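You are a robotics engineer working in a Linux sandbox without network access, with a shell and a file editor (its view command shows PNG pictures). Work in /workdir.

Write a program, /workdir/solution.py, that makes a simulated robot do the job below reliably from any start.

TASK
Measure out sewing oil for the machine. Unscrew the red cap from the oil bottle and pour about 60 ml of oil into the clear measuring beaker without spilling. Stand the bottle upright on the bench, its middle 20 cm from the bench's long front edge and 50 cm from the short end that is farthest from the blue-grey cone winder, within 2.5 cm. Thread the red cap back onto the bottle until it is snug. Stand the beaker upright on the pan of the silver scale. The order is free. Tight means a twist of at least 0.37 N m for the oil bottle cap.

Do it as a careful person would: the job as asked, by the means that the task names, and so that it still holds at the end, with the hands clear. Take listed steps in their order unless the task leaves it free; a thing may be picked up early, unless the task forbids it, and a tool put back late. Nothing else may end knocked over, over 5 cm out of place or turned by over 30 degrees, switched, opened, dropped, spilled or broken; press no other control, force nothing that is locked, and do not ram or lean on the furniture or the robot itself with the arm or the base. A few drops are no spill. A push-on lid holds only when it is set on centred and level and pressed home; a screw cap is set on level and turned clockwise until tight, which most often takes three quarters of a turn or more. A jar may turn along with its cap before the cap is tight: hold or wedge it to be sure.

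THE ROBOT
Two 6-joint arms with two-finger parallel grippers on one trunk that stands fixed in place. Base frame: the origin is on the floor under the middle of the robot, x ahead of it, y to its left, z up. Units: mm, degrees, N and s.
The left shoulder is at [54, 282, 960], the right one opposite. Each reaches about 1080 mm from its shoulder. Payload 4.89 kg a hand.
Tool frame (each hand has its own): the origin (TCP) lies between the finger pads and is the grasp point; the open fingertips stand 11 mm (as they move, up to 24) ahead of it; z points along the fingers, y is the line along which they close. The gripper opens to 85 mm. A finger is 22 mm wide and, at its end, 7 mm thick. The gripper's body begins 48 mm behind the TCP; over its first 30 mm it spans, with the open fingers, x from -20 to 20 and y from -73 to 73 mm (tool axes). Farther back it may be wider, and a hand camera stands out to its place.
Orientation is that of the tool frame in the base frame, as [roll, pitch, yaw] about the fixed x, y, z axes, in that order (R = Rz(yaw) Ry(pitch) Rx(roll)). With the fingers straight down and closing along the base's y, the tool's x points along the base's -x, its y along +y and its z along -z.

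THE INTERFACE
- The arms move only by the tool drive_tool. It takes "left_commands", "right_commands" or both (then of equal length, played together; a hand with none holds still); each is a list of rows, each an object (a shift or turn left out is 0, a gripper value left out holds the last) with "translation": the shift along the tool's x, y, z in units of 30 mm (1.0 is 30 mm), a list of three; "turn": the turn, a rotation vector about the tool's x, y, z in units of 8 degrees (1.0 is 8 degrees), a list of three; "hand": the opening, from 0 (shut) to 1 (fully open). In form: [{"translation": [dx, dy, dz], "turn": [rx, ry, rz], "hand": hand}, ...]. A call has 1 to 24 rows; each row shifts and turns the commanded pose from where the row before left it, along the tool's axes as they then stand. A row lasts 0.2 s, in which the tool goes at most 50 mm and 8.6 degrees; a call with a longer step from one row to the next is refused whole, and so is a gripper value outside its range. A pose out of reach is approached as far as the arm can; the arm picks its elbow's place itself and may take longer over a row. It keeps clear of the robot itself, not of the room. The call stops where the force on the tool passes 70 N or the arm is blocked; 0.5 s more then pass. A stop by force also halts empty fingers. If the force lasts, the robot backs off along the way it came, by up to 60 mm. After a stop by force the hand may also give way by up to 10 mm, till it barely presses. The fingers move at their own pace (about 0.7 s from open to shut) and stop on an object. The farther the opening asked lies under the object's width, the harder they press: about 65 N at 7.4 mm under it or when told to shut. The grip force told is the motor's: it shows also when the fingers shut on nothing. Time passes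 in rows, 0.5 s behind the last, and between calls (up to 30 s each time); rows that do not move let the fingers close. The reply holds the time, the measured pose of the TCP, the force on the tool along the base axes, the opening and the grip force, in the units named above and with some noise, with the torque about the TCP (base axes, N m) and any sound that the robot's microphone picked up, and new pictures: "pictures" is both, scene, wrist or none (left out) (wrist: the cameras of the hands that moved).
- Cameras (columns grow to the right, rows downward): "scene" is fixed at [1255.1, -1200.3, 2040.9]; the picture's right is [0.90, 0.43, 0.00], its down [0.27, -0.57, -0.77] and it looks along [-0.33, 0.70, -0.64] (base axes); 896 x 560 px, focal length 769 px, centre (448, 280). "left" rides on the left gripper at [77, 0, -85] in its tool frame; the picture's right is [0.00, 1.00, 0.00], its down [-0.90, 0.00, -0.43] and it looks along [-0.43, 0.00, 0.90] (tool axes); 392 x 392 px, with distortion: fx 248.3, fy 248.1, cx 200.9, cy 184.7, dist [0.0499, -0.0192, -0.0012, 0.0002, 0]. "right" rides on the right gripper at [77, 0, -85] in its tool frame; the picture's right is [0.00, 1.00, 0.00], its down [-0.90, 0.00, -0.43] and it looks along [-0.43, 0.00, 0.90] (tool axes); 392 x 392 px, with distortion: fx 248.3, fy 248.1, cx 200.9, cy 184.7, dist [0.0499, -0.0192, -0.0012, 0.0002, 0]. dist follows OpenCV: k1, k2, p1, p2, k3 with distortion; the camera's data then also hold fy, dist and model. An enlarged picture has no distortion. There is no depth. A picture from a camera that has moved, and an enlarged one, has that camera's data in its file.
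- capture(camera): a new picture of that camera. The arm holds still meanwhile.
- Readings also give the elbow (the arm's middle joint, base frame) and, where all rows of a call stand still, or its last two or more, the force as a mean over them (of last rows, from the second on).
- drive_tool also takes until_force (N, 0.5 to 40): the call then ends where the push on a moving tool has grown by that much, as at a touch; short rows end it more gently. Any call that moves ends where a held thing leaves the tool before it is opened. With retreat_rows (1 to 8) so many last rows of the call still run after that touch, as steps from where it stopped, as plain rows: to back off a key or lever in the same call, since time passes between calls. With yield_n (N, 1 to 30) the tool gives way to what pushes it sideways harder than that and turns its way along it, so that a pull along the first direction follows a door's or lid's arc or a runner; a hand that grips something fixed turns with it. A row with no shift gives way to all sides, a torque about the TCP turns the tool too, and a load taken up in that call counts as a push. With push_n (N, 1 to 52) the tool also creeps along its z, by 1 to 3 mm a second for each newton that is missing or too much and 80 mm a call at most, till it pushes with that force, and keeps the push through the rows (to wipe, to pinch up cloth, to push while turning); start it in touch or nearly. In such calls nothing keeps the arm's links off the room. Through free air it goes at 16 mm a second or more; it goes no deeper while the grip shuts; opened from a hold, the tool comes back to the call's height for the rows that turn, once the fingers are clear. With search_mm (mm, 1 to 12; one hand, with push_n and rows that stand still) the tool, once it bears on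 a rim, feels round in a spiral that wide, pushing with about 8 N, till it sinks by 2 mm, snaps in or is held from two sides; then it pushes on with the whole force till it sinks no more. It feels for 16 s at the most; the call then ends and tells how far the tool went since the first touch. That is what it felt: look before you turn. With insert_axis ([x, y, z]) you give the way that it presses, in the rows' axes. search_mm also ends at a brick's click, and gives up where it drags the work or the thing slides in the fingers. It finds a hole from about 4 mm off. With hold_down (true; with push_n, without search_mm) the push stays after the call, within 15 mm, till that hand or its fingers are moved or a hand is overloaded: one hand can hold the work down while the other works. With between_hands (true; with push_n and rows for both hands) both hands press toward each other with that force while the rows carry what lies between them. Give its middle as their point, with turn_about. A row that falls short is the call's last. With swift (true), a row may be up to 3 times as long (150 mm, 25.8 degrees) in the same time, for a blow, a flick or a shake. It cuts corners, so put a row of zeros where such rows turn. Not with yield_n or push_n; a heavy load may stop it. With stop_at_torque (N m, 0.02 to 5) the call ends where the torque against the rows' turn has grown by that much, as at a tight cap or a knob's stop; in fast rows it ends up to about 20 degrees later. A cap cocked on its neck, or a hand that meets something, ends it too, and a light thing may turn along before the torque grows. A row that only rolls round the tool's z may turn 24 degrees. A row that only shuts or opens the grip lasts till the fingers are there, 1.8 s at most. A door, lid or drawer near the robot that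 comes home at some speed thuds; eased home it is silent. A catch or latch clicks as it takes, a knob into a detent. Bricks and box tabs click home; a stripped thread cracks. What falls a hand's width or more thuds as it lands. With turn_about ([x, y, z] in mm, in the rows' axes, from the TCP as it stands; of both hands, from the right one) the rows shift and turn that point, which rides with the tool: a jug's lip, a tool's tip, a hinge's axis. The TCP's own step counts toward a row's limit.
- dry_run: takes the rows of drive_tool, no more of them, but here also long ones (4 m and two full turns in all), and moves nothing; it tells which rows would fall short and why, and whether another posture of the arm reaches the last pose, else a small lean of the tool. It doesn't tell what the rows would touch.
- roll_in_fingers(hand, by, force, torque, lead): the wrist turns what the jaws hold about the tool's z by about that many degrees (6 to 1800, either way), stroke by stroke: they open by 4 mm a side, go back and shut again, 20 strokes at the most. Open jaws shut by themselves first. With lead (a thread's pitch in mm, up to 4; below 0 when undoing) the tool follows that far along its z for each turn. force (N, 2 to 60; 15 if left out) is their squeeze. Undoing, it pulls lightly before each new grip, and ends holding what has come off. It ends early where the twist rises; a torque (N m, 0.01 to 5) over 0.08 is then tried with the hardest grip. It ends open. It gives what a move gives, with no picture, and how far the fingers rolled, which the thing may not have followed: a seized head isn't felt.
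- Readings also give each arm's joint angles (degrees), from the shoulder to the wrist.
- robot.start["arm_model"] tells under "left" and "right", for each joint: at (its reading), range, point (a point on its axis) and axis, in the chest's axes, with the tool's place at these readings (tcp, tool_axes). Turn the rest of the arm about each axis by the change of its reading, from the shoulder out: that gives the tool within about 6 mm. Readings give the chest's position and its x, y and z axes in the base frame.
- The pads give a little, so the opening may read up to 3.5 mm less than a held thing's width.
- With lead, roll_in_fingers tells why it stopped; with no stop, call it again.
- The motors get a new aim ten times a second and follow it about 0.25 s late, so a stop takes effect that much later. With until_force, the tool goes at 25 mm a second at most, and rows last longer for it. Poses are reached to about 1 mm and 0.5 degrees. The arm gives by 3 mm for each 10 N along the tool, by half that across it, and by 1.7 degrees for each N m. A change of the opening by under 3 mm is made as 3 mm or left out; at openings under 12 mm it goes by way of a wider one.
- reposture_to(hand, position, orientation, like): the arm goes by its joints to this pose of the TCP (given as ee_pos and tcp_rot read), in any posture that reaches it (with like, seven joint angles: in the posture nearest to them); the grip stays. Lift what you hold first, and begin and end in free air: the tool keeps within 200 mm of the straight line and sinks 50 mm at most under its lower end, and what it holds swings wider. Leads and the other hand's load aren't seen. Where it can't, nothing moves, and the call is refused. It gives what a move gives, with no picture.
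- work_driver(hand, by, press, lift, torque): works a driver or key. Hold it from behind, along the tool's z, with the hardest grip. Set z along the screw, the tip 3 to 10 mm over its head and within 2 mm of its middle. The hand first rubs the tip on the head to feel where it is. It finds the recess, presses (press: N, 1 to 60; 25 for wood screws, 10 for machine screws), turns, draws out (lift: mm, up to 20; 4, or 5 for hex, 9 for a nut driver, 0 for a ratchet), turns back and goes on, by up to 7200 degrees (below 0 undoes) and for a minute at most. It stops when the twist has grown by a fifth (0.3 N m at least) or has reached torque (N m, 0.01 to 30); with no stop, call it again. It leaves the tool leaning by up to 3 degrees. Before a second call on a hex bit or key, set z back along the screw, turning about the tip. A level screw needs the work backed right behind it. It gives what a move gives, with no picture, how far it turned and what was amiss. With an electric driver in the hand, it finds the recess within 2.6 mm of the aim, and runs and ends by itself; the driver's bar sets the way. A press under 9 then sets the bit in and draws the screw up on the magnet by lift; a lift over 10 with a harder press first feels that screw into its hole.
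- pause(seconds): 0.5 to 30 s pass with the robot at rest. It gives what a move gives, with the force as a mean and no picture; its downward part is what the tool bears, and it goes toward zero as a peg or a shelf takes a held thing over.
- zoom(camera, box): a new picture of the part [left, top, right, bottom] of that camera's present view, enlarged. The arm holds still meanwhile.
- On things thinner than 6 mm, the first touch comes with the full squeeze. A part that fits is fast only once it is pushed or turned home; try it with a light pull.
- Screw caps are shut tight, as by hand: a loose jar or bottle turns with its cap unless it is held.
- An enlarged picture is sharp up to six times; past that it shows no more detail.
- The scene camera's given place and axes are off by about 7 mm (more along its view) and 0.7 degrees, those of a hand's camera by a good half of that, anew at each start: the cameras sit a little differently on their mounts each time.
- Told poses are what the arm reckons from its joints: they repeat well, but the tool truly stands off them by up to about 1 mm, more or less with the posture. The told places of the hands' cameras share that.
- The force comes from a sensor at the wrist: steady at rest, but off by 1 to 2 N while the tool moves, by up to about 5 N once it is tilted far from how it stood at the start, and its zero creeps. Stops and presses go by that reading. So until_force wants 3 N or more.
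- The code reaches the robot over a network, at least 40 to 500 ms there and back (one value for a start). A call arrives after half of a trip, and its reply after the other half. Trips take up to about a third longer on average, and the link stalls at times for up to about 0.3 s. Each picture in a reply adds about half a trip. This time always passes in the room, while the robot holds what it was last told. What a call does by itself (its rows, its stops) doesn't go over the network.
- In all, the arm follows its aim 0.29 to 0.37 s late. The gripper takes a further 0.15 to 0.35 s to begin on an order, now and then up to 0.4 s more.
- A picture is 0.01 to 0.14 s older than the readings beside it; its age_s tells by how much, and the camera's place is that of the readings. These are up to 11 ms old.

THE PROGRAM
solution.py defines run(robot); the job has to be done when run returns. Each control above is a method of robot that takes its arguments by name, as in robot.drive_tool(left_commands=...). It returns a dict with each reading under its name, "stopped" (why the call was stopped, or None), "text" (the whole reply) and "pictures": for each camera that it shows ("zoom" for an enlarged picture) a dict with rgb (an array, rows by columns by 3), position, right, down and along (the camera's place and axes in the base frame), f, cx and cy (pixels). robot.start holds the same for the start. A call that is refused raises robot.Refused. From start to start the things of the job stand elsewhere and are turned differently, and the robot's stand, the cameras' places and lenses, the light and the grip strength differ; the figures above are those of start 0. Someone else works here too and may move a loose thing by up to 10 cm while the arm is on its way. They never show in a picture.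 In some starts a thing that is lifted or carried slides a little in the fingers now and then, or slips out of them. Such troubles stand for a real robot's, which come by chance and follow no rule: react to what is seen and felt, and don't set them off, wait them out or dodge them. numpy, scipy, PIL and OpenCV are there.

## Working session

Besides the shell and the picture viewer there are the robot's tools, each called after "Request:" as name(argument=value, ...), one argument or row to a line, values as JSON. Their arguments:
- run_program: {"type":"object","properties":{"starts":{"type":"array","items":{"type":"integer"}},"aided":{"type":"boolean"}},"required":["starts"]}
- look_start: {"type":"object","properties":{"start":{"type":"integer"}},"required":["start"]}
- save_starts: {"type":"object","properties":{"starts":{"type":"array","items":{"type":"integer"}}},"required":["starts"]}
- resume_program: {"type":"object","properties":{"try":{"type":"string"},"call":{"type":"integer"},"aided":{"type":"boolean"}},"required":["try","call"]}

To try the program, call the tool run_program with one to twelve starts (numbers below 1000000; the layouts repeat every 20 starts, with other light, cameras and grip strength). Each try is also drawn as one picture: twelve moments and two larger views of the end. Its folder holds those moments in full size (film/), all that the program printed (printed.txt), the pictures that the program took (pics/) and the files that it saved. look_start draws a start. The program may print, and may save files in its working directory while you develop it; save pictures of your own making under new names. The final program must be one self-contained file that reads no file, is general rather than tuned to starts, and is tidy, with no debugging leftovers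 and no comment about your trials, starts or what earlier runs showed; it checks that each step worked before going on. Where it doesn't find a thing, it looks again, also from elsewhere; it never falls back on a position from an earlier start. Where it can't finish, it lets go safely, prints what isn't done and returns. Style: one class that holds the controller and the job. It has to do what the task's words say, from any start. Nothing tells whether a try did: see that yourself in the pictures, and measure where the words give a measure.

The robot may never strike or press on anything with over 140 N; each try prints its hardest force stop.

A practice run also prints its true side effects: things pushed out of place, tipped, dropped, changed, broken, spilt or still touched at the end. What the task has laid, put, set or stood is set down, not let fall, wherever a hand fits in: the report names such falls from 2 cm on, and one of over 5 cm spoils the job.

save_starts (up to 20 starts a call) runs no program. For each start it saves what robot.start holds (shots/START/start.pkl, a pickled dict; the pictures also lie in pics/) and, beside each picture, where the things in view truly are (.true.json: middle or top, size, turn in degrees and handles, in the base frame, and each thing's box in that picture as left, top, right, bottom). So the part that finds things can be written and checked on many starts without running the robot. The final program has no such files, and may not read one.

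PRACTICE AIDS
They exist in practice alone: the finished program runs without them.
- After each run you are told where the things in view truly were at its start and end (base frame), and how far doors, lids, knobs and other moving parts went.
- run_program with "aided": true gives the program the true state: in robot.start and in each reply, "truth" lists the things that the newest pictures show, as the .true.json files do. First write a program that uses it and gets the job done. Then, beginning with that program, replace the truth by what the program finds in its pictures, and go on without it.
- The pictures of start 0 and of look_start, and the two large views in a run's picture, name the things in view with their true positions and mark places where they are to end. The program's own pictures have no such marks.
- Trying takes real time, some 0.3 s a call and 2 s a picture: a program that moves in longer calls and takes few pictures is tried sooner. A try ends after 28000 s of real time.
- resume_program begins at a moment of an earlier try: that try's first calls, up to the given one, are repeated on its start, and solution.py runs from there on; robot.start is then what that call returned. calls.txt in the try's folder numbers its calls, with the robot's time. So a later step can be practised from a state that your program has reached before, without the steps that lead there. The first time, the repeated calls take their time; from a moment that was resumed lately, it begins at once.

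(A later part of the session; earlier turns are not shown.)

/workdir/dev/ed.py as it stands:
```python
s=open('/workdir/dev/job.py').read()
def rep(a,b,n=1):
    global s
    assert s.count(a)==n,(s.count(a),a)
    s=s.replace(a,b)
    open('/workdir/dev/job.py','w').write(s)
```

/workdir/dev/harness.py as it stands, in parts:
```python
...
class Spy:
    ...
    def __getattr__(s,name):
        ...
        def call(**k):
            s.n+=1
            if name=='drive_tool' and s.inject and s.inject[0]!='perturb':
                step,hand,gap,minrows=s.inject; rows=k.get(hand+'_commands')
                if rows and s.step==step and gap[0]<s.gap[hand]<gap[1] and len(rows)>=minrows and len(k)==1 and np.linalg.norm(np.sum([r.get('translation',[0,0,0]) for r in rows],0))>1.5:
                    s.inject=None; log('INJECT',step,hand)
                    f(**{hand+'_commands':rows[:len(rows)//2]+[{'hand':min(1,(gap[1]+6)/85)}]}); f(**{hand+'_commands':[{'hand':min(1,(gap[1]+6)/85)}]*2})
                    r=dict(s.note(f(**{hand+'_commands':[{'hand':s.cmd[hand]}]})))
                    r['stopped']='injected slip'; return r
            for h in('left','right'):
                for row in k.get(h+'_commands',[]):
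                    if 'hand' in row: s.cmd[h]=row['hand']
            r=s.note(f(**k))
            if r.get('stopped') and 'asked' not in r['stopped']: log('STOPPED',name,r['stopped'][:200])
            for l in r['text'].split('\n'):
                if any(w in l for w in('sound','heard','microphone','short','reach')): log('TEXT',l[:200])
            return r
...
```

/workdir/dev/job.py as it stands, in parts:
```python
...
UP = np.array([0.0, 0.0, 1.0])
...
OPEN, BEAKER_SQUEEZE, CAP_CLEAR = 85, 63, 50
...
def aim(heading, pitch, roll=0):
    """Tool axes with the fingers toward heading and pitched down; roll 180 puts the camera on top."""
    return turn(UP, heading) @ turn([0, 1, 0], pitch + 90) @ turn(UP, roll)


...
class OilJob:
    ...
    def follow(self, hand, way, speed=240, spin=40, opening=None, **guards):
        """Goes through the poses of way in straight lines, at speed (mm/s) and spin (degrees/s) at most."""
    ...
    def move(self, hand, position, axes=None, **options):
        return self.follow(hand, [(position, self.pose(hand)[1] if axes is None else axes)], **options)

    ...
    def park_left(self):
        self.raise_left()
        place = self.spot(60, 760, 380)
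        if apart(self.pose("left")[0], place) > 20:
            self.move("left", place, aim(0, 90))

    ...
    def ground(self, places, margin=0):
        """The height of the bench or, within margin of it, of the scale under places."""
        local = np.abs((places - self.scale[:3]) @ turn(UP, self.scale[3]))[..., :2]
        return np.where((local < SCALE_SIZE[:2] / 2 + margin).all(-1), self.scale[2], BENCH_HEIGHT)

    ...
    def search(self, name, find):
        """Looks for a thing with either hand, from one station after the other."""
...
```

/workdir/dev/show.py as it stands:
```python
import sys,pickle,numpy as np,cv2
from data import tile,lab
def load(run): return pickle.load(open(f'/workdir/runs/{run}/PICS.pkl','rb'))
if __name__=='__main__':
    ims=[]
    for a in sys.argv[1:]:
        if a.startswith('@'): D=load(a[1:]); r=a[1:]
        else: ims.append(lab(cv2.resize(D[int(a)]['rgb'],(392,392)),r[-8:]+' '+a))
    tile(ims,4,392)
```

```bash
cd /workdir/runs; grep -n -A70 INJECT 028_start17/log.txt | grep -v read_display | cut -c1-260 | head -90; echo ======; grep -A400 INJECT 028_start18/log.txt | grep -v read_display | cut -c1-300 | head -80
```

```text
52:[ 75  98.8] INJECT unscrew left
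53-[ 75 103.4] PRINT unscrew: the left arm was stopped: injected slip
54-[ 75 103.4] STEP clear_hands
55-[ 76 105.3]    grip left 50 50.8 0.0
56-[ 78 107.9]    guarded right True [687.6 198.  886.5] [3.1, -1.4, -6.9]
57-[ 79 109.6]    grip right 85 85.3 0.1
58-[ 81 111.7]     fit_red p28 collar [686.9 195.8 801.5] 0.70 err[bottle] [-4.1 -5.2  1.5] (0.1s)
59-[ 81 111.7]     fit_red p28 collar+collar [688.  196.9 801.1] 0.79 err[bottle] [-3.  -4.1  1.1] (0.1s)
60-[ 82 111.7]    cap_height 8.0 torque [0.05, 0.03, -0.02]
61-[ 83 114.7] STEP take_bottle
62-[ 84 117.4]    roll 0 {} False 0.0 [ 690.8  201.1 1069.6] -0.03
63-[ 88 122.9]     fit_red p30 collar [690.2 199.  808.9] 0.60 err[bottle] [-0.8 -2.   8.9] (0.1s)
64-[ 88 122.9]     fit_red p30 collar+collar [687.  196.2 801.8] 0.72 err[bottle] [-4.  -4.8  1.8] (0.1s)
65-[ 90 124.8]     fit_red p31 collar [686.6 195.8 801.5] 0.72 err[bottle] [-4.4 -5.2  1.5] (0.1s)
66-[ 90 124.8]     fit_red p31 collar+collar [688.2 197.3 801.1] 0.80 err[bottle] [-2.8 -3.7  1.1] (0.1s)
67-[ 92 126.8]     fit_red p32 collar [687.9 197.3 801.6] 0.67 err[bottle] [-3.1 -3.7  1.6] (0.1s)
68-[ 92 126.8]     fit_red p32 collar+collar [688.9 198.2 801.2] 0.78 err[bottle] [-2.1 -2.8  1.2] (0.1s)
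69-[ 94 129.0]     fit_red p33 collar [707.6 211.2 804.2] 0.39 err[bottle] [16.6 10.2  4.2] (0.1s)
70-[ 94 129.0]     fit_red p33 collar+collar [690.  199.2 801.4] 0.67 err[bottle] [-1.  -1.8  1.4] (0.1s)
71-[ 95 131.9]    grip right 0 53.2 56.5
72-[ 96 131.9]     fit_red p34 collar [690.1 197.8 810. ] 0.60 err[bottle] [-0.9 -3.2 10. ] (0.1s)
73-[ 96 131.9]     fit_red p34 collar+collar [691.7 199.6 801.2] 0.67 err[bottle] [ 0.7 -1.4  1.2] (0.1s)
74-[ 96 131.9]    hold [-85.4   0.8   3.6]
75-[ 96 131.9] STEP tighten
76-[ 97 133.4]    grip left 50 50.8 0.0
77-[100 140.3]    roll 15 {} False 15.3 [ 691.8  198.2 1006.3] 0.02
78-[101 140.3]     fit_red p35 cap+collar [694.7 201.6 800. ] 0.38 err[bottle] [2.7 0.6 0. ] (0.0s)
79-[102 143.5]    roll -165 {} False -165.2 [ 691.9  198.1 1006.5] 0.0
80-[103 143.5]     fit_red p36 cap+collar [693.5 201.3 800. ] 0.53 err[bottle] [1.5 0.3 0. ] (0.0s)
81-[104 145.3]    grip left 42 41.6 0.1
82-[106 151.5]    roll 160 {} False 160.0 [693.9 201.8 973. ] -0.01
83-[107 153.1]    grip left 0 29.3 63.1
84-[108 157.9]    roll -130 {'step': 14, 'push_n': 6, 'stop_at_torque': 0.15} True -93.5 [693.8 202.3 970.7] -0.36
85-[115 165.9]    grip left 50 50.0 0.1
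86-[117 169.6]    roll 0 {} False 0.0 [ 693.6  202.6 1069.5] -0.01
87-[118 169.6]    cap_height 5.099999999999994 torque [0.01, 0.01, -0.01]
88-[118 169.6] STEP unscrew
89-[119 171.0]    grip left 50 50.0 0.1
90-[122 175.0]    roll 15 {} False 15.3 [ 691.6  200.2 1006.2] 0.02
91-[123 175.0]     fit_red p38 cap+collar [693.4 200.7 800. ] 0.50 err[bottle] [ 0.4 -0.3  0. ] (0.0s)
92-[124 178.2]    roll -165 {} False -164.9 [ 691.7  200.1 1005.7] 0.01
93-[125 178.2]     fit_red p39 cap+collar [692.8 201.5 800. ] 0.64 err[bottle] [-0.2  0.5  0. ] (0.0s)
94-[127 181.8]    grip left 0 29.5 63.0
95-[128 183.5]    roll -150 {'step': 4} False -150.4 [692.9 201.  972. ] -0.18
96-[129 185.6]    roll -120 {'stop_at_torque': 0.4} False -119.7 [692.8 201.1 972.3] -0.04
97-[130 190.3]    roll 165 {'stop_at_torque': 0.4} False 165.0 [693.  201.  974.4] -0.03
98-[131 192.2]    guarded left False [692.7 200.9 993.3] [-0.2, -0.3, -0.1]
99-[133 196.5]    roll 0 {} False 0.0 [ 692.8  200.6 1069.9] -0.03
100-[133 196.5] STEP pour
101-[135 199.2]     fit_beaker p40 [ 924.7 -189.4  818. ] 0.59 err[beaker] [-0.3 -0.4 -0.5] (0.0s)
103-[140 208.3]     fit_red p42 collar [ 959.  -268.6  837. ] 0.76 err[bottle] [ 0.  -0.6  1. ] (0.1s)
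104-[140 208.3]    hold [-85.7   0.7   2.2]
105-[141 208.3]     fit_beaker p43 [ 925.4 -189.9  818. ] 0.64 err[beaker] [ 0.4 -0.9 -0.5] (0.0s)
======
[ 76  94.9] INJECT pour left
[ 76  99.8] PRINT pour: the left arm was stopped: injected slip
[ 76  99.8] STEP clear_hands
[ 77 101.3]    grip left 50 49.7 0.0
[ 78 102.5]    guarded right True [639.6 246.5 886.2] [0.7, -0.8, 1.5]
[ 79 104.0]    grip right 85 85.1 0.2
[ 81 106.0]     fit_red p28 collar [636.2 243.8 802. ] 0.78 err[bottle] [-5.8 -6.2  2. ] (0.1s)
[ 81 106.0]     fit_red p28 collar+collar [636.3 243.9 802. ] 0.39 err[bottle] [-5.7 -6.1  2. ] (0.1s)
[ 82 106.0]    cap_height None torque [-0.03, -0.14, 0.01]
[ 83 108.7] STEP fetch_cap
[ 89 122.4] TEXT left hand out of reach, approached as far as the arm can: row 10 (row 10: joint 3 at its end (1 is at the shoulder); short by 11.0 mm and 0.0 degrees)
[ 90 122.4]     fit_fallen_cap p31 [824.5 -31.7 807.5] None 0.59 err[le cap] [ 0.5 -0.7 -0.5]{'name': 'oil bottle cap', 'centre': [824.0, -31.0, 808.0], 'size': [30.0, 30.0, 16.0], 'yaw': -54.0, 'tilt': 180, 'foot_top_z': [800.0, 816.0]} (0.7s)
[ 90 122.4]     is_hollow p31 True (0.0s)
[ 92 129.4]    guarded left True [811.8 -32.  839.1] [0.5, 1.0, 3.8]
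[ 93 131.2]    grip left 0 0.0 66.7
[ 93 131.2] PRINT fetch_cap: the cap isn't in the left hand
[ 93 131.2] STEP clear_hands
[ 94 132.8]    grip left 50 49.9 0.0
[ 95 135.1] STEP fetch_cap
[ 96 136.9] TEXT right hand out of reach, approached as far as the arm can: row 5 (row 5: the arm would meet the other arm; short by 33.0 mm and 0.0 degrees)
[ 96 136.9] PRINT fetch_cap: the right hand fell short of its aim
[ 96 136.9] STEP clear_hands
[ 96 136.9] STEP fetch_cap
[ 97 137.9] TEXT right hand out of reach, approached as far as the arm can: row 1 (row 1: the arm would meet the other arm; short by 38.0 mm and 0.0 degrees)
[ 97 137.9] PRINT fetch_cap: the right hand fell short of its aim
[ 97 137.9] STEP clear_hands
[ 97 137.9] STEP fetch_cap
[ 98 138.8] TEXT right hand out of reach, approached as far as the arm can: row 1 (row 1: the arm would meet the other arm; short by 38.0 mm and 0.0 degrees)
[ 98 138.8] PRINT fetch_cap: the right hand fell short of its aim
[ 98 138.8] STEP clear_hands
[ 98 138.8] STEP take_bottle
[102 148.3]     fit_red p32 collar [634.4 242.  803.8] 0.77 err[bottle] [-7.6 -8.   3.8] (0.1s)
[102 148.3]     fit_red p32 collar+collar [634.2 241.7 803.9] 0.37 err[bottle] [-7.8 -8.3  3.9] (0.1s)
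[104 150.0]     fit_red p33 collar [636.2 243.6 801.7] 0.79 err[bottle] [-5.8 -6.4  1.7] (0.1s)
[104 150.0]     fit_red p33 collar+collar [636.3 243.6 801.7] 0.40 err[bottle] [-5.7 -6.4  1.7] (0.1s)
[106 151.7]     fit_red p34 collar [638.7 245.8 801.7] 0.73 err[bottle] [-3.3 -4.2  1.7] (0.1s)
[106 151.7]     fit_red p34 collar+collar [638.6 245.8 801.8] 0.38 err[bottle] [-3.4 -4.2  1.8] (0.1s)
[108 153.6]     fit_red p35 collar [640.5 247.7 801.9] 0.74 err[bottle] [-1.5 -2.3  1.9] (0.1s)
[108 153.6]     fit_red p35 collar+collar [640.5 247.7 801.9] 0.37 err[bottle] [-1.5 -2.3  1.9] (0.1s)
[110 157.3]    grip right 0 51.3 73.4
[111 157.3]     fit_red p36 collar [643.2 251.4 801.1] 0.74 err[bottle] [0.2 1.4 1.1] (0.1s)
[111 157.3]     fit_red p36 collar+collar [643.3 251.5 801. ] 0.37 err[bottle] [0.3 1.5 1. ] (0.1s)
[111 157.3]    hold [-84.4  -0.8   4.6]
[111 157.3] STEP pour
[113 160.8]     fit_beaker p37 [ 877.5 -144.1  818. ] 0.59 err[beaker] [-0.5 -2.1 -0.5] (0.0s)
[118 169.3]     fit_red p39 collar [ 917.4 -219.8  835.4] 0.75 err[bottle] [0.4 1.2 1.4] (0.1s)
[118 169.3]     fit_red p39 collar+collar [ 917.4 -219.8  835.4] 0.37 err[bottle] [0.4 1.2 1.4] (0.1s)
[118 169.3]    hold [-84.5   0.2   4.7]
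[119 169.3]     fit_beaker p40 [ 876.3 -142.7  818. ] 0.59 err[beaker] [-1.7 -0.7 -0.5] (0.0s)
[169 212.8] STEP stand_bottle
[170 212.8]     fit_red p63 collar [644.6 252.3 820.5] 0.73 err[bottle] [0.6 1.3 1.5] (0.1s)
[170 212.8]     fit_red p63 collar+collar [644.6 252.3 820.5] 0.36 err[bottle] [0.6 1.3 1.5] (0.1s)
[170 212.8]    hold [-84.4  -0.2   4.8]
[172 214.3]     fit_red p64 collar [644.4 252.1 820.6] 0.73 err[bottle] [0.4 1.1 0.6] (0.1s)
[172 214.3]     fit_red p64 collar+collar [644.3 252.  820.6] 0.36 err[bottle] [0.3 1.  0.6] (0.1s)
[172 214.3]    hold [-84.5  -0.2   4.4]
[174 217.7]    guarded right True [639.4 245.5 885.6] [2.2, -1.3, 1.4]
[175 217.7]     fit_red p65 collar [642.4 249.1 801.1] 0.72 err[bottle] [0.4 1.1 1.1] (0.1s)
[175 217.7]     fit_red p65 collar+collar [642.4 249.2 801.1] 0.36 err[bottle] [0.4 1.2 1.1] (0.1s)
[175 217.7]    hold [-84.5  -0.1   4.5]
[175 217.7] STEP release_bottle
[176 219.6]    grip right 85 85.1 0.1
[178 221.6]     fit_red p66 collar [637.  243.7 801.5] 0.78 err[bottle] [-5.  -4.3  1.5] (0.1s)
[178 221.6]     fit_red p66 collar+collar [637.  243.7 801.5] 0.39 err[bottle] [-5.  -4.3  1.5] (0.1s)
[179 221.6]    cap_height None torque [0.08, -0.19, 0.1]
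[180 224.2] STEP inspect
[183 228.5] STEP clear_hands
[183 228.5] PRINT Poured 52 g of oil. Not done: screw the cap on snug.
[183 228.5] END goal [642.  248.8 800. ] failures {'pour': 1, 'fetch_cap': 4}
```

View /workdir/runs/028_start17/film.png

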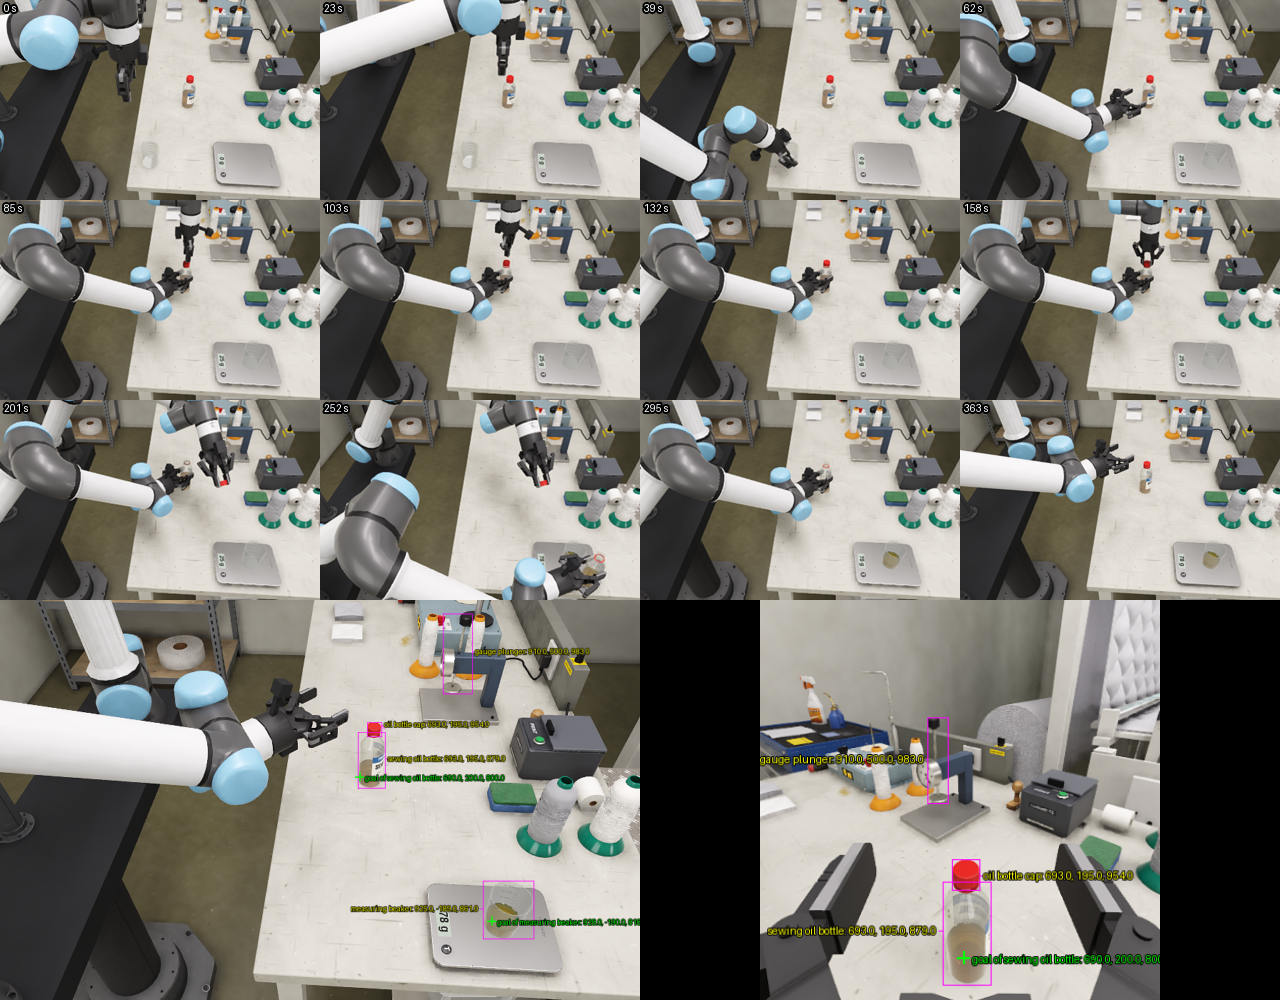

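```bash
cd /workdir/dev; cat > e7.py <<'EOF'
from ed import rep
rep('''        self.move("left", self.fallen + 200 * UP, aim(0, 90), opening=CAP_CLEAR)
        picture''','''        self.follow("left", [(self.fallen + height * UP, aim(-30, 75)) for height in (220, 130)], opening=CAP_CLEAR)
        picture''')
rep('''            grasps.append((min(room, 30) - 0.05 * abs(heading), room, tcp, axes))
        _, room, tcp, axes = max(grasps, key=lambda grasp: grasp[0])
        if room < 0:
            raise RuntimeError("there is no room to take the cap")
        self.follow("left", [(tcp + height * UP, axes) for height in (200, 60)], speed=120)
''','''            if room > 0 and self.ground(tcp + np.outer([-33, 33], axes[:, 1]), 11).max() < middle[2]:
                grasps.append((min(room, 30) - 0.05 * abs(heading + 30), tcp, axes))
        if not grasps:
            raise RuntimeError("there is no room to take the cap")
        _, tcp, axes = max(grasps, key=lambda grasp: grasp[0])
        self.follow("left", [(tcp + height * UP, axes) for height in (110, 40)], speed=120)
''')
rep('''range(-60, 121, 30) if axis''','''range(-90, 91, 15) if axis''')
rep('''            self.fallen = self.search("cap", self.find_fallen_cap)
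            if''','''            self.park_left()
            self.fallen = self.search("cap", self.find_fallen_cap)
            if''')
EOF
python3 e7.py; sed -n 80,92p ../runs/028_start18/calls.txt | cut -c1-200; python3 show.py @028_start18 29 30 31
```

```text
80 102.5 s drive_tool
81 104.0 s drive_tool
82 106.0 s drive_tool
83 106.1 s zoom
84 106.4 s zoom
85 108.7 s drive_tool
86 111.4 s drive_tool
87 115.6 s reposture_to
88 117.3 s drive_tool
89 117.4 s capture
90 119.5 s drive_tool
91 122.4 s drive_tool
92 122.5 s zoom
```

View /workdir/dev/v.png

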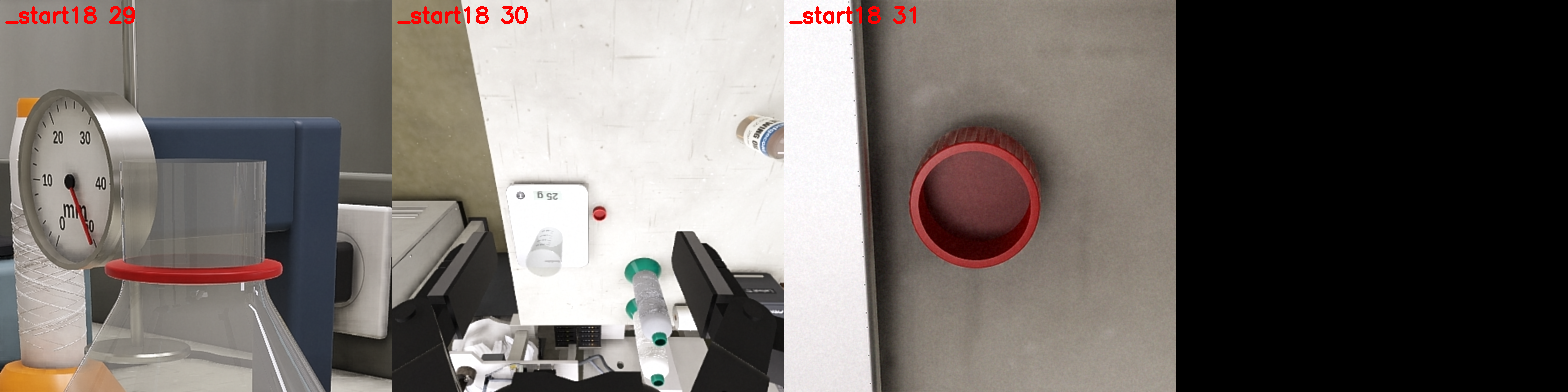

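```bash
cd /workdir; rm dev/inject.txt; cat > solution.py <<'EOF'
import sys; sys.path.insert(0,'/workdir/dev')
import harness
def run(robot):
    harness.run(robot,resume=('028_start18',83))
EOF
```

```text
(no output)
```

Request:
resume_program(
  try="028_start18",
  call=85,
  aided=true,
)

```text
start 18: the program ran to its end; ended at 332 s after 155 calls; force stops 0; side effects: none; picture: runs/029_start18/film.png
truly, at the start (base frame, mm): sewing oil bottle middle [714.0, 154.0, 879.0], turned -32.0 degrees; measuring beaker middle [663.0, -25.0, 843.0], turned -73.0 degrees; work bench top top [670.0, 500.0, 800.0], turned -90.0 degrees; bench scale pan top [878.0, -140.0, 818.0], turned -90.0 degrees; oil bottle cap middle [714.0, 154.0, 953.0], turned -32.0 degrees; bench scale tare button middle [774.0, -195.0, 819.0], slid to -0.0 (shut 0.0, open 2.0); gauge plunger middle [860.0, 550.0, 983.0], slid to 49.8 (shut 0.0, open 50.0); bench scale middle [860.0, -140.0, 809.0], turned -90.0 degrees
truly, at the end (base frame, mm): sewing oil bottle middle [641.0, 249.0, 879.0], turned -25.0 degrees; measuring beaker middle [878.0, -141.0, 861.0], turned -87.0 degrees; work bench top top [670.0, 500.0, 800.0], turned -90.0 degrees; bench scale pan top [878.0, -140.0, 818.0], turned -90.0 degrees; oil bottle cap middle [641.0, 249.0, 954.0], turned 116.0 degrees; gauge plunger middle [860.0, 550.0, 983.0], slid to 49.8 (shut 0.0, open 50.0)
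truly, parts that move: bench scale tare button slides from 0 (shut) to 2 (open) mm: -0 at the start, -0 to -0 on the way, -0 at the end; gauge plunger slides from 0 (shut) to 50 (open) mm: 49.8 at the start, 49.8 to 49.8 on the way, 49.8 at the end; print button slides from 0 (shut) to 5 (open) mm: -0 at the start, -0 to -0 on the way, -0 at the end; printer lid turns from 0 (shut) to 105 (open) degrees: -0 at the start, -0 to -0 on the way, -0 at the end; thickness gauge needle turns from -5 (shut) to 305 (open) degrees: 298.8 at the start, 298.8 to 298.8 on the way, 298.8 at the end
Poured 52 g of oil. All is done.
```

```bash
cd /workdir; grep -v read_display runs/029_start18/log.txt | cut -c1-280 | head -60; cd dev; python3 show.py @029_start18 0 1 2 3 4 5 6 7
```

```text
[ 83 108.7] STEP fetch_cap
[ 90 122.9]     fit_fallen_cap p1 [823.9 -31.4 807.5] None 0.64 err[le cap] [-0.1 -0.4 -0.5]{'name': 'oil bottle cap', 'centre': [824.0, -31.0, 808.0], 'size': [30.0, 30.0, 16.0], 'yaw': -54.0, 'tilt': 180, 'foot_top_z': [800.0, 816.0]} (0.7s)
[ 90 122.9]     is_hollow p1 True (0.0s)
[ 92 129.3]    guarded left False [823.5 -19.1 824.8] [-2.7, -0.1, 1.1]
[ 93 131.1]    grip left 0 29.7 82.7
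[ 97 143.2]    guarded left True [563.3 428.5 826.4] [-2.7, -0.8, 1.5]
[ 98 144.8]    grip left 50 49.9 0.0
[ 99 147.4] STEP fetch_cap
[107 158.9]     fit_fallen_cap p4 [567.6 411.5 814.7] 90 0.71 err[le cap] [-0.4  0.5 -0.3]{'name': 'oil bottle cap', 'centre': [568.0, 411.0, 815.0], 'size': [30.0, 30.0, 16.0], 'yaw': -180.0, 'tilt': 90, 'foot_top_z': [794.0, 836.0]} (0.6s)
[109 166.5]    guarded left False [567.2 412.  833. ] [-0.6, -0.5, 0.9]
[110 168.1]    grip left 0 29.7 82.2
[113 175.6]    guarded left True [562.1 429.4 828. ] [-2.5, -1.0, 1.8]
[114 177.0]    grip left 50 49.9 0.1
[115 179.5] STEP fetch_cap
[123 192.2]     fit_fallen_cap p7 [568.4 437.  807.5] None 0.71 err[le cap] [ 0.4  0.  -0.5]{'name': 'oil bottle cap', 'centre': [568.0, 437.0, 808.0], 'size': [30.0, 30.0, 16.0], 'yaw': -159.0, 'tilt': 0, 'foot_top_z': [800.0, 816.0]} (0.6s)
[123 192.2]     is_hollow p7 False (0.0s)
[125 197.1]    guarded left False [567.5 437.2 825.7] [-0.7, 0.1, 0.8]
[126 198.9]    grip left 0 29.2 82.8
[127 201.4] STEP take_bottle
[131 209.9]     fit_red p8 collar [634.1 241.2 803.8] 0.77 err[bottle] [-7.9 -8.8  3.8] (0.1s)
[133 211.5]     fit_red p9 collar [638.  245.6 801.5] 0.78 err[bottle] [-4.  -4.4  1.5] (0.1s)
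[135 213.0]     fit_red p10 collar [638.3 245.5 801.9] 0.73 err[bottle] [-3.7 -4.5  1.9] (0.1s)
[137 214.8]     fit_red p11 collar [640.8 247.6 802.1] 0.74 err[bottle] [-1.2 -2.4  2.1] (0.0s)
[139 218.4]    grip right 0 51.3 73.5
[140 218.4]     fit_red p12 collar [643.  250.5 800.8] 0.75 err[bottle] [0.  1.5 0.8] (0.1s)
[140 218.4]    hold [-85.4  -0.1   3.8]
[140 218.4] STEP pour
[142 222.7]     fit_beaker p13 [ 875.7 -142.5  818. ] 0.60 err[beaker] [-2.3 -1.5 -0.5] (0.0s)
[147 231.1]     fit_red p15 collar [ 914.1 -221.4  839.5] 0.75 err[bottle] [0.1 0.6 1.5] (0.1s)
[147 231.1]    hold [-85.2  -0.6   3.5]
[148 231.1]     fit_beaker p16 [ 876.5 -143.2  818. ] 0.58 err[beaker] [-1.5 -2.2 -0.5] (0.0s)
[200 275.8] STEP stand_bottle
[201 275.8]     fit_red p40 collar [642.3 250.5 819. ] 0.69 err[bottle] [0.3 0.5 1. ] (0.1s)
[201 275.8]    hold [-85.3   0.5   3.7]
[203 277.3]     fit_red p41 collar [644.7 250.9 818.8] 0.69 err[bottle] [0.7 0.9 0.8] (0.1s)
[203 277.3]    hold [-85.3   0.4   3.8]
[205 280.4]    guarded right True [639.7 246.8 886.2] [1.7, -0.7, 1.1]
[206 280.4]     fit_red p42 collar [642.5 249.9 800.8] 0.69 err[bottle] [0.5 0.9 0.8] (0.1s)
[206 280.4]    hold [-85.4   0.4   3.9]
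[206 280.4] STEP recap
[209 288.0]    roll 150 {} False 150.1 [ 642.5  250.3 1018.3] -0.01
[210 288.0]     fit_red p43 collar [641.3 248.8 800. ] 0.70 err[bottle] [ 0.3 -0.2  0. ] (0.0s)
[210 288.0]     fit_red p43 cap [642.4 250.3 846.9] 0.59 err[le cap] [ 0.4  0.3 -1.5] (0.0s)
[212 289.2]     fit_red p44 collar [641.2 248.8 800. ] 0.70 err[bottle] [ 0.2 -0.2  0. ] (0.0s)
[212 289.2]     fit_red p44 cap [641.1 248.7 847.3] 0.59 err[le cap] [ 0.1 -0.3 -1.1] (0.0s)
[215 293.5]    guarded left True [641.7 249.  983.4] [-0.1, 0.2, 2.7]
[216 298.6] STOPPED drive_tool stopped in row 3 (left hand): it sank and bears again, or is held from two sides; the commanded pose is now the measured one
[217 300.2]    grip left 42 41.6 0.1
[219 302.1]    roll 160 {} False 160.0 [642.1 247.5 973.2] -0.01
[220 303.7]    grip left 0 29.7 82.8
[221 308.7]    roll -130 {'step': 14, 'push_n': 6, 'stop_at_torque': 0.15} True -95.3 [641.9 247.7 970.6] -0.43
[228 315.8]    grip left 50 49.9 0.0
[230 319.4]    roll 0 {} False 0.0 [ 641.9  247.5 1069.9] -0.03
[231 319.4]    cap_height 5.299999999999983 torque [-0.04, 0.06, -0.03]
[231 319.4] STEP release_bottle
[232 321.1]    grip right 85 85.1 0.1
[234 323.1]     fit_red p46 cap+collar [637.4 245.8 801.2] 0.79 err[bottle] [-3.6 -3.2  1.2] (0.1s)
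[235 325.5] STEP inspect
[238 331.6] STEP clear_hands
[238 331.6] PRINT Poured 52 g of oil. All is done.
```

View /workdir/dev/v.png

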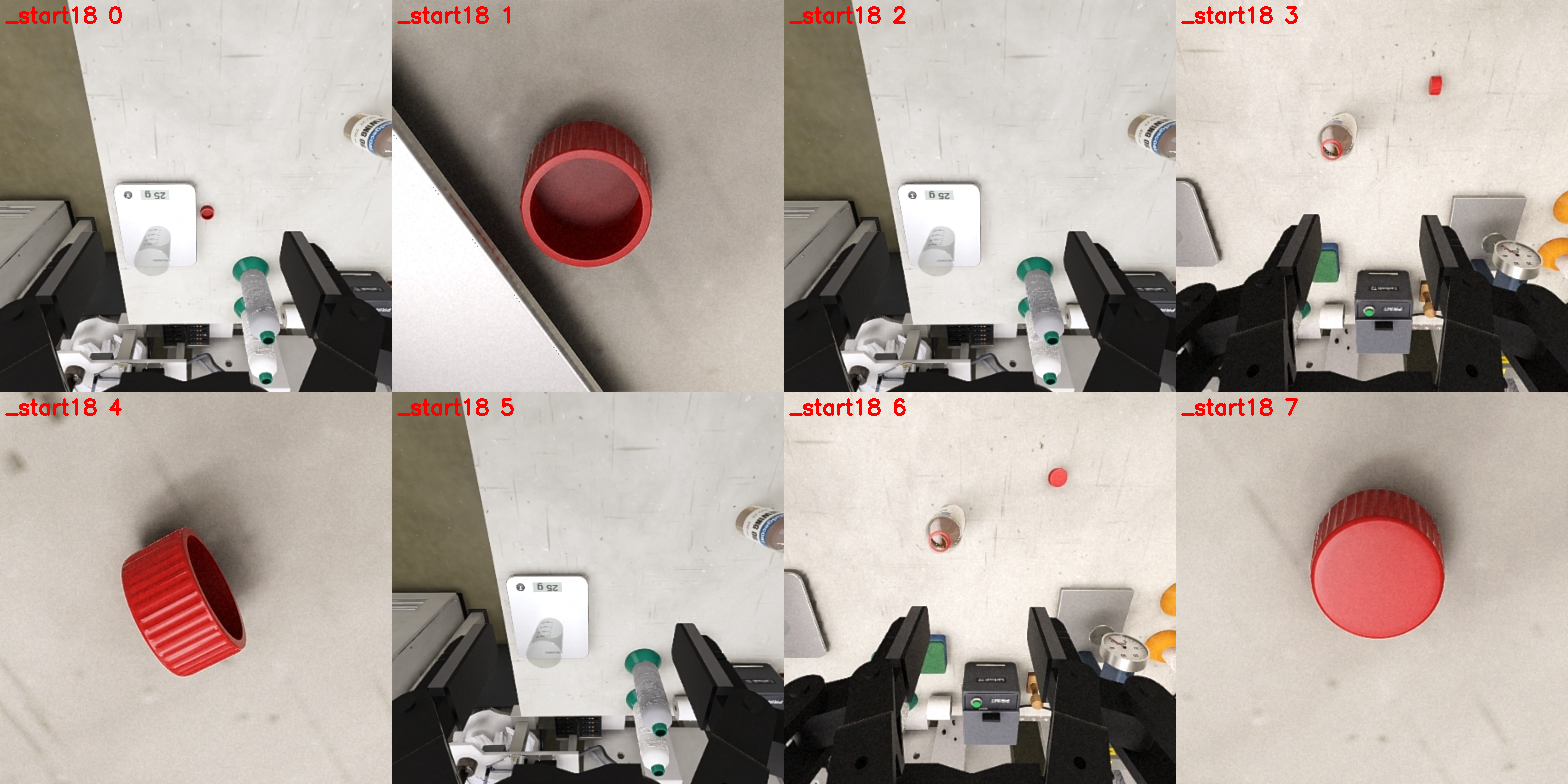

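```bash
cd /workdir; python3 - <<'EOF'
s=open('/workdir/dev/harness.py').read()
s=s.replace("step,hand,gap,minrows=s.inject;","step,hand,gap,minrows,frac=(s.inject+(0.5,))[:5];")
s=s.replace("rows[:len(rows)//2]+","rows[:int(len(rows)*frac)]+")
open('/workdir/dev/harness.py','w').write(s)
EOF
cat > solution.py <<'EOF'
import sys; sys.path.insert(0,'/workdir/dev')
import harness
def run(robot):
    harness.run(robot)
EOF
echo "{0:('pour','left',(25,34),4,0.15),1:('pour','left',(25,34),4,0.3),2:('pour','left',(25,34),4,0.7),3:('pour','left',(25,34),4,0.95),4:('recap','left',(25,34),4,0.3),5:('recap','left',(25,34),4,0.6),6:('recap','left',(25,34),4,0.8),7:('recap','left',(25,34),4,0.9)}" > dev/inject.txt; cat dev/sumy.py
```

```text
import sys,glob,re
for d in sorted(glob.glob(f'/workdir/runs/{sys.argv[1]}_start*'),key=lambda x:int(x.split('start')[1])):
    L=open(d+'/log.txt').read().split('\n'); o=[]
    def sc(name,pat=''):
        v=[float(m.group(1)) for l in L if name in l and pat in l for m in [re.search(r'\] (-?\d\.\d\d) ',l.split(name)[1])] if m]
        return f'{min(v):.2f}' if v else '-'
    print(d.split('/')[-1],'mount',sc('fit_mount'),'corner',sc('fit_corner'),'scale',sc('fit_scale'),'red',sc('fit_red'),'beaker',sc('fit_beaker'),'capH',[l.split('cap_height')[1].split()[0][:4] for l in L if 'cap_height' in l],'steps',''.join(l.split('STEP ')[1][0]+l.split('STEP ')[1][2]+' ' for l in L if 'STEP' in l))
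    for l in L:
        if any(w in l for w in('PRINT','STOPPED','TEXT','Error')) and 'All is done' not in l: print('     ',l[:170])
```

Request:
run_program(
  starts=[0,1,2,3,4,5,6,7],
  aided=true,
)

```text
start 0: the program ran to its end; ended at 327 s after 251 calls; force stops 0; side effects: none; picture: runs/030_start0/film.png
truly, at the start (base frame, mm): sewing oil bottle middle [828.0, 97.0, 879.0], turned 103.0 degrees; measuring beaker middle [648.0, 131.0, 843.0], turned 72.0 degrees; work bench top top [770.0, 450.0, 800.0], turned -90.0 degrees; bench scale pan top [978.0, -190.0, 818.0], turned -90.0 degrees; oil bottle cap middle [828.0, 97.0, 953.0], turned 103.0 degrees
truly, at the end (base frame, mm): sewing oil bottle middle [738.0, 202.0, 879.0], turned 114.0 degrees; measuring beaker middle [979.0, -188.0, 861.0], turned 48.0 degrees; work bench top top [770.0, 450.0, 800.0], turned -90.0 degrees; bench scale pan top [978.0, -190.0, 818.0], turned -90.0 degrees; oil bottle cap middle [738.0, 202.0, 954.0], turned -133.0 degrees; gauge plunger middle [960.0, 500.0, 983.0], slid to 49.8 (shut 0.0, open 50.0)
truly, parts that move: bench scale tare button slides from 0 (shut) to 2 (open) mm: -0 at the start, -0 to -0 on the way, -0 at the end; gauge plunger slides from 0 (shut) to 50 (open) mm: 49.8 at the start, 49.8 to 49.8 on the way, 49.8 at the end; thickness gauge needle turns from -5 (shut) to 305 (open) degrees: 298.8 at the start, 298.8 to 298.8 on the way, 298.8 at the end; print button slides from 0 (shut) to 5 (open) mm: -0 at the start, -0 to -0 on the way, -0 at the end; printer lid turns from 0 (shut) to 105 (open) degrees: -0 at the start, -0 to -0 on the way, -0 at the end
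place_beaker: the beaker isn't where it was
place_beaker: the beaker isn't where it was
pour: the left arm was stopped: injected slip
Poured 53 g of oil. All is done.

start 1: the program ran to its end; ended at 356 s after 258 calls; force stops 0; side effects: none; picture: runs/030_start1/film.png
truly, at the start (base frame, mm): sewing oil bottle middle [775.0, 145.0, 879.0], turned 91.0 degrees; measuring beaker middle [869.0, 170.0, 843.0], turned -123.0 degrees; work bench top top [770.0, 500.0, 800.0], turned -90.0 degrees; bench scale pan top [978.0, -140.0, 818.0], turned -90.0 degrees; oil bottle cap middle [775.0, 145.0, 953.0], turned 91.0 degrees; bench scale tare button middle [874.0, -195.0, 819.0], slid to -0.0 (shut 0.0, open 2.0)
truly, at the end (base frame, mm): sewing oil bottle middle [741.0, 249.0, 879.0], turned 96.0 degrees; measuring beaker middle [973.0, -141.0, 861.0], turned -153.0 degrees; work bench top top [770.0, 500.0, 800.0], turned -90.0 degrees; bench scale pan top [978.0, -140.0, 818.0], turned -90.0 degrees; oil bottle cap middle [741.0, 249.0, 954.0], turned -11.0 degrees; gauge plunger middle [960.0, 550.0, 983.0], slid to 49.8 (shut 0.0, open 50.0)
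truly, parts that move: bench scale tare button slides from 0 (shut) to 2 (open) mm: -0 at the start, -0 to -0 on the way, -0 at the end; gauge plunger slides from 0 (shut) to 50 (open) mm: 49.8 at the start, 49.8 to 49.8 on the way, 49.8 at the end; print button slides from 0 (shut) to 5 (open) mm: -0 at the start, -0 to -0 on the way, -0 at the end; thickness gauge needle turns from -5 (shut) to 305 (open) degrees: 298.8 at the start, 298.8 to 298.8 on the way, 298.8 at the end; printer lid turns from 0 (shut) to 105 (open) degrees: -0 at the start, -0 to -0 on the way, -0 at the end
pour: the left arm was stopped: injected slip
Poured 53 g of oil. All is done.

start 2: the program ran to its end; ended at 402 s after 238 calls; force stops 0; side effects: none; picture: runs/030_start2/film.png
truly, at the start (base frame, mm): sewing oil bottle middle [655.0, 162.0, 879.0], turned -51.0 degrees; measuring beaker middle [637.0, -45.0, 843.0], turned 102.0 degrees; work bench top top [670.0, 500.0, 800.0], turned -90.0 degrees; bench scale pan top [878.0, -140.0, 818.0], turned -90.0 degrees; oil bottle cap middle [655.0, 162.0, 953.0], turned -51.0 degrees; gauge plunger middle [860.0, 550.0, 983.0], slid to 49.8 (shut 0.0, open 50.0); thickness gauge needle middle [826.0, 547.0, 935.0], turned to 298.8 degrees (shut -5.0, open 305.0)
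truly, at the end (base frame, mm): sewing oil bottle middle [640.0, 246.0, 879.0], turned -54.0 degrees; measuring beaker middle [880.0, -137.0, 861.0], turned 91.0 degrees; work bench top top [670.0, 500.0, 800.0], turned -90.0 degrees; bench scale pan top [878.0, -140.0, 818.0], turned -90.0 degrees; oil bottle cap middle [640.0, 246.0, 954.0], turned -160.0 degrees; gauge plunger middle [860.0, 550.0, 983.0], slid to 49.8 (shut 0.0, open 50.0)
truly, parts that move: gauge plunger slides from 0 (shut) to 50 (open) mm: 49.8 at the start, 49.8 to 49.8 on the way, 49.8 at the end; thickness gauge needle turns from -5 (shut) to 305 (open) degrees: 298.8 at the start, 298.8 to 298.8 on the way, 298.8 at the end; bench scale tare button slides from 0 (shut) to 2 (open) mm: -0 at the start, -0 to -0 on the way, -0 at the end; print button slides from 0 (shut) to 5 (open) mm: -0 at the start, -0 to -0 on the way, -0 at the end; printer lid turns from 0 (shut) to 105 (open) degrees: -0 at the start, -0 to -0 on the way, -0 at the end
pour: the left arm was stopped: injected slip
Poured 56 g of oil. All is done.

start 3: the program ran to its end; ended at 314 s after 243 calls; force stops 0; side effects: none; picture: runs/030_start3/film.png
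truly, at the start (base frame, mm): sewing oil bottle middle [803.0, 59.0, 879.0], turned 8.0 degrees; measuring beaker middle [706.0, -13.0, 843.0], turned 132.0 degrees; work bench top top [720.0, 450.0, 800.0], turned -90.0 degrees; bench scale pan top [928.0, -190.0, 818.0], turned -90.0 degrees; oil bottle cap middle [803.0, 59.0, 953.0], turned 8.0 degrees
truly, at the end (base frame, mm): sewing oil bottle middle [691.0, 202.0, 879.0], turned 19.0 degrees; measuring beaker middle [928.0, -186.0, 861.0], turned 116.0 degrees; work bench top top [720.0, 450.0, 800.0], turned -90.0 degrees; bench scale pan top [928.0, -190.0, 818.0], turned -90.0 degrees; oil bottle cap middle [691.0, 202.0, 954.0], turned -144.0 degrees; gauge plunger middle [910.0, 500.0, 983.0], slid to 49.8 (shut 0.0, open 50.0)
truly, parts that move: bench scale tare button slides from 0 (shut) to 2 (open) mm: -0 at the start, -0 to -0 on the way, -0 at the end; gauge plunger slides from 0 (shut) to 50 (open) mm: 49.8 at the start, 49.8 to 49.8 on the way, 49.8 at the end; printer lid turns from 0 (shut) to 105 (open) degrees: -0 at the start, -0 to -0 on the way, -0 at the end; thickness gauge needle turns from -5 (shut) to 305 (open) degrees: 298.8 at the start, 298.8 to 298.8 on the way, 298.8 at the end; print button slides from 0 (shut) to 5 (open) mm: -0 at the start, -0 to -0 on the way, -0 at the end
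pour: the left arm was stopped: injected slip
Poured 52 g of oil. All is done.

start 4: the program ran to its end; ended at 384 s after 240 calls; force stops 0; side effects: oil bottle tipped; spilled 34 ml or g; something was spilt; picture: runs/030_start4/film.png
truly, at the start (base frame, mm): sewing oil bottle middle [778.0, 126.0, 879.0], turned 28.0 degrees; measuring beaker middle [551.0, -236.0, 843.0], turned 137.0 degrees; work bench top top [720.0, 450.0, 800.0], turned -90.0 degrees; bench scale pan top [928.0, -190.0, 818.0], turned -90.0 degrees; oil bottle cap middle [778.0, 126.0, 953.0], turned 28.0 degrees
truly, at the end (base frame, mm): sewing oil bottle middle [664.0, 129.0, 828.0], turned -22.0 degrees; measuring beaker middle [924.0, -189.0, 861.0], turned 131.0 degrees; work bench top top [720.0, 450.0, 800.0], turned -90.0 degrees; bench scale pan top [928.0, -190.0, 818.0], turned -90.0 degrees; oil bottle cap middle [616.0, 367.0, 815.0], turned 180.0 degrees; gauge plunger middle [910.0, 500.0, 983.0], slid to 49.8 (shut 0.0, open 50.0)
truly, parts that move: bench scale tare button slides from 0 (shut) to 2 (open) mm: -0 at the start, -0 to -0 on the way, -0 at the end; gauge plunger slides from 0 (shut) to 50 (open) mm: 49.8 at the start, 49.8 to 49.8 on the way, 49.8 at the end; print button slides from 0 (shut) to 5 (open) mm: -0 at the start, -0 to -0 on the way, -0 at the end; printer lid turns from 0 (shut) to 105 (open) degrees: -0 at the start, -0 to -0 on the way, -0 at the end; thickness gauge needle turns from -5 (shut) to 305 (open) degrees: 298.8 at the start, 298.8 to 298.8 on the way, 298.8 at the end
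recap: the left arm was stopped: injected slip
fetch_cap: the left arm was stopped: stopped in row 9 (left hand): the arm was blocked (forearm on something outside); the commanded pose is now the measured one
fetch_cap: the left arm was stopped: stopped in row 9 (left hand): the arm was blocked (forearm on something outside); the commanded pose is now the measured one
fetch_cap: the left arm was stopped: stopped in row 9 (left hand): the arm was blocked (forearm on something outside); the commanded pose is now the measured one
fetch_cap: the bottle isn't where it was
take_bottle: the bottle isn't where it was
take_bottle: the right hand fell short of its aim
take_bottle: the right hand fell short of its aim
take_bottle: the right hand fell short of its aim
Poured 52 g of oil. Not done: stand the bottle in its place; screw the cap on snug.

start 5: the program ran to its end; ended at 371 s after 245 calls; force stops 0; side effects: none; picture: runs/030_start5/film.png
truly, at the start (base frame, mm): sewing oil bottle middle [892.0, 126.0, 879.0], turned 179.0 degrees; measuring beaker middle [926.0, -23.0, 843.0], turned -137.0 degrees; work bench top top [770.0, 450.0, 800.0], turned -90.0 degrees; bench scale pan top [978.0, -190.0, 818.0], turned -90.0 degrees; bench scale tare button middle [874.0, -245.0, 819.0], slid to -0.0 (shut 0.0, open 2.0); thickness gauge needle middle [926.0, 497.0, 935.0], turned to 298.8 degrees (shut -5.0, open 305.0); gauge plunger middle [960.0, 500.0, 983.0], slid to 49.8 (shut 0.0, open 50.0); oil bottle cap middle [892.0, 126.0, 953.0], turned 179.0 degrees
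truly, at the end (base frame, mm): sewing oil bottle middle [745.0, 203.0, 879.0], turned 178.0 degrees; measuring beaker middle [979.0, -190.0, 861.0], turned -147.0 degrees; work bench top top [770.0, 450.0, 800.0], turned -90.0 degrees; bench scale pan top [978.0, -190.0, 818.0], turned -90.0 degrees; gauge plunger middle [960.0, 500.0, 983.0], slid to 49.8 (shut 0.0, open 50.0)
truly, parts that move: bench scale tare button slides from 0 (shut) to 2 (open) mm: -0 at the start, -0 to -0 on the way, -0 at the end; thickness gauge needle turns from -5 (shut) to 305 (open) degrees: 298.8 at the start, 298.8 to 298.8 on the way, 298.8 at the end; gauge plunger slides from 0 (shut) to 50 (open) mm: 49.8 at the start, 49.8 to 49.8 on the way, 49.8 at the end; print button slides from 0 (shut) to 5 (open) mm: -0 at the start, -0 to -0 on the way, -0 at the end; printer lid turns from 0 (shut) to 105 (open) degrees: -0 at the start, -0 to -0 on the way, -0 at the end
recap: the left arm was stopped: injected slip
fetch_cap: the cap is nowhere to be seen
fetch_cap: the cap is nowhere to be seen
fetch_cap: the cap is nowhere to be seen
fetch_cap: the cap is nowhere to be seen
Poured 52 g of oil. Not done: screw the cap on snug.

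start 6: the program ran to its end; ended at 298 s after 226 calls; force stops 0; side effects: oil bottle/cap on the floor; picture: runs/030_start6/film.png
truly, at the start (base frame, mm): sewing oil bottle middle [867.0, 59.0, 879.0], turned -96.0 degrees; measuring beaker middle [653.0, -172.0, 843.0], turned 154.0 degrees; work bench top top [770.0, 450.0, 800.0], turned -90.0 degrees; bench scale pan top [978.0, -190.0, 818.0], turned -90.0 degrees; oil bottle cap middle [867.0, 59.0, 953.0], turned -96.0 degrees
truly, at the end (base frame, mm): sewing oil bottle middle [740.0, 197.0, 879.0], turned -85.0 degrees; measuring beaker middle [979.0, -190.0, 861.0], turned 145.0 degrees; work bench top top [770.0, 450.0, 800.0], turned -90.0 degrees; bench scale pan top [978.0, -190.0, 818.0], turned -90.0 degrees
truly, parts that move: bench scale tare button slides from 0 (shut) to 2 (open) mm: -0 at the start, -0 to -0 on the way, -0 at the end; gauge plunger slides from 0 (shut) to 50 (open) mm: 49.8 at the start, 49.8 to 49.8 on the way, 49.8 at the end; print button slides from 0 (shut) to 5 (open) mm: -0 at the start, -0 to -0 on the way, -0 at the end; printer lid turns from 0 (shut) to 105 (open) degrees: -0 at the start, -0 to -0 on the way, -0 at the end; thickness gauge needle turns from -5 (shut) to 305 (open) degrees: 298.8 at the start, 298.8 to 298.8 on the way, 298.8 at the end
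recap: the left arm was stopped: injected slip
fetch_cap: the cap is nowhere to be seen
fetch_cap: the cap is nowhere to be seen
fetch_cap: the cap is nowhere to be seen
fetch_cap: the cap is nowhere to be seen
Poured 54 g of oil. Not done: screw the cap on snug.

start 7: the program ran to its end; ended at 290 s after 239 calls; force stops 0; side effects: oil bottle/cap on the floor; picture: runs/030_start7/film.png
truly, at the start (base frame, mm): sewing oil bottle middle [791.0, 164.0, 879.0], turned -57.0 degrees; measuring beaker middle [516.0, 130.0, 843.0], turned -179.0 degrees; work bench top top [670.0, 500.0, 800.0], turned -90.0 degrees; bench scale pan top [878.0, -140.0, 818.0], turned -90.0 degrees; oil bottle cap middle [791.0, 164.0, 953.0], turned -57.0 degrees; gauge plunger middle [860.0, 550.0, 983.0], slid to 49.8 (shut 0.0, open 50.0)
truly, at the end (base frame, mm): sewing oil bottle middle [639.0, 254.0, 879.0], turned -48.0 degrees; measuring beaker middle [870.0, -141.0, 861.0], turned 149.0 degrees; work bench top top [670.0, 500.0, 800.0], turned -90.0 degrees; bench scale pan top [878.0, -140.0, 818.0], turned -90.0 degrees; gauge plunger middle [860.0, 550.0, 983.0], slid to 49.8 (shut 0.0, open 50.0)
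truly, parts that move: gauge plunger slides from 0 (shut) to 50 (open) mm: 49.8 at the start, 49.8 to 49.8 on the way, 49.8 at the end; bench scale tare button slides from 0 (shut) to 2 (open) mm: -0 at the start, -0 to -0 on the way, -0 at the end; thickness gauge needle turns from -5 (shut) to 305 (open) degrees: 298.8 at the start, 298.8 to 298.8 on the way, 298.8 at the end; print button slides from 0 (shut) to 5 (open) mm: -0 at the start, -0 to -0 on the way, -0 at the end; printer lid turns from 0 (shut) to 105 (open) degrees: -0 at the start, -0 to -0 on the way, -0 at the end
recap: the left arm was stopped: injected slip
fetch_cap: the cap is nowhere to be seen
fetch_cap: the cap is nowhere to be seen
fetch_cap: the cap is nowhere to be seen
fetch_cap: the cap is nowhere to be seen
Poured 52 g of oil. Not done: screw the cap on snug.
```

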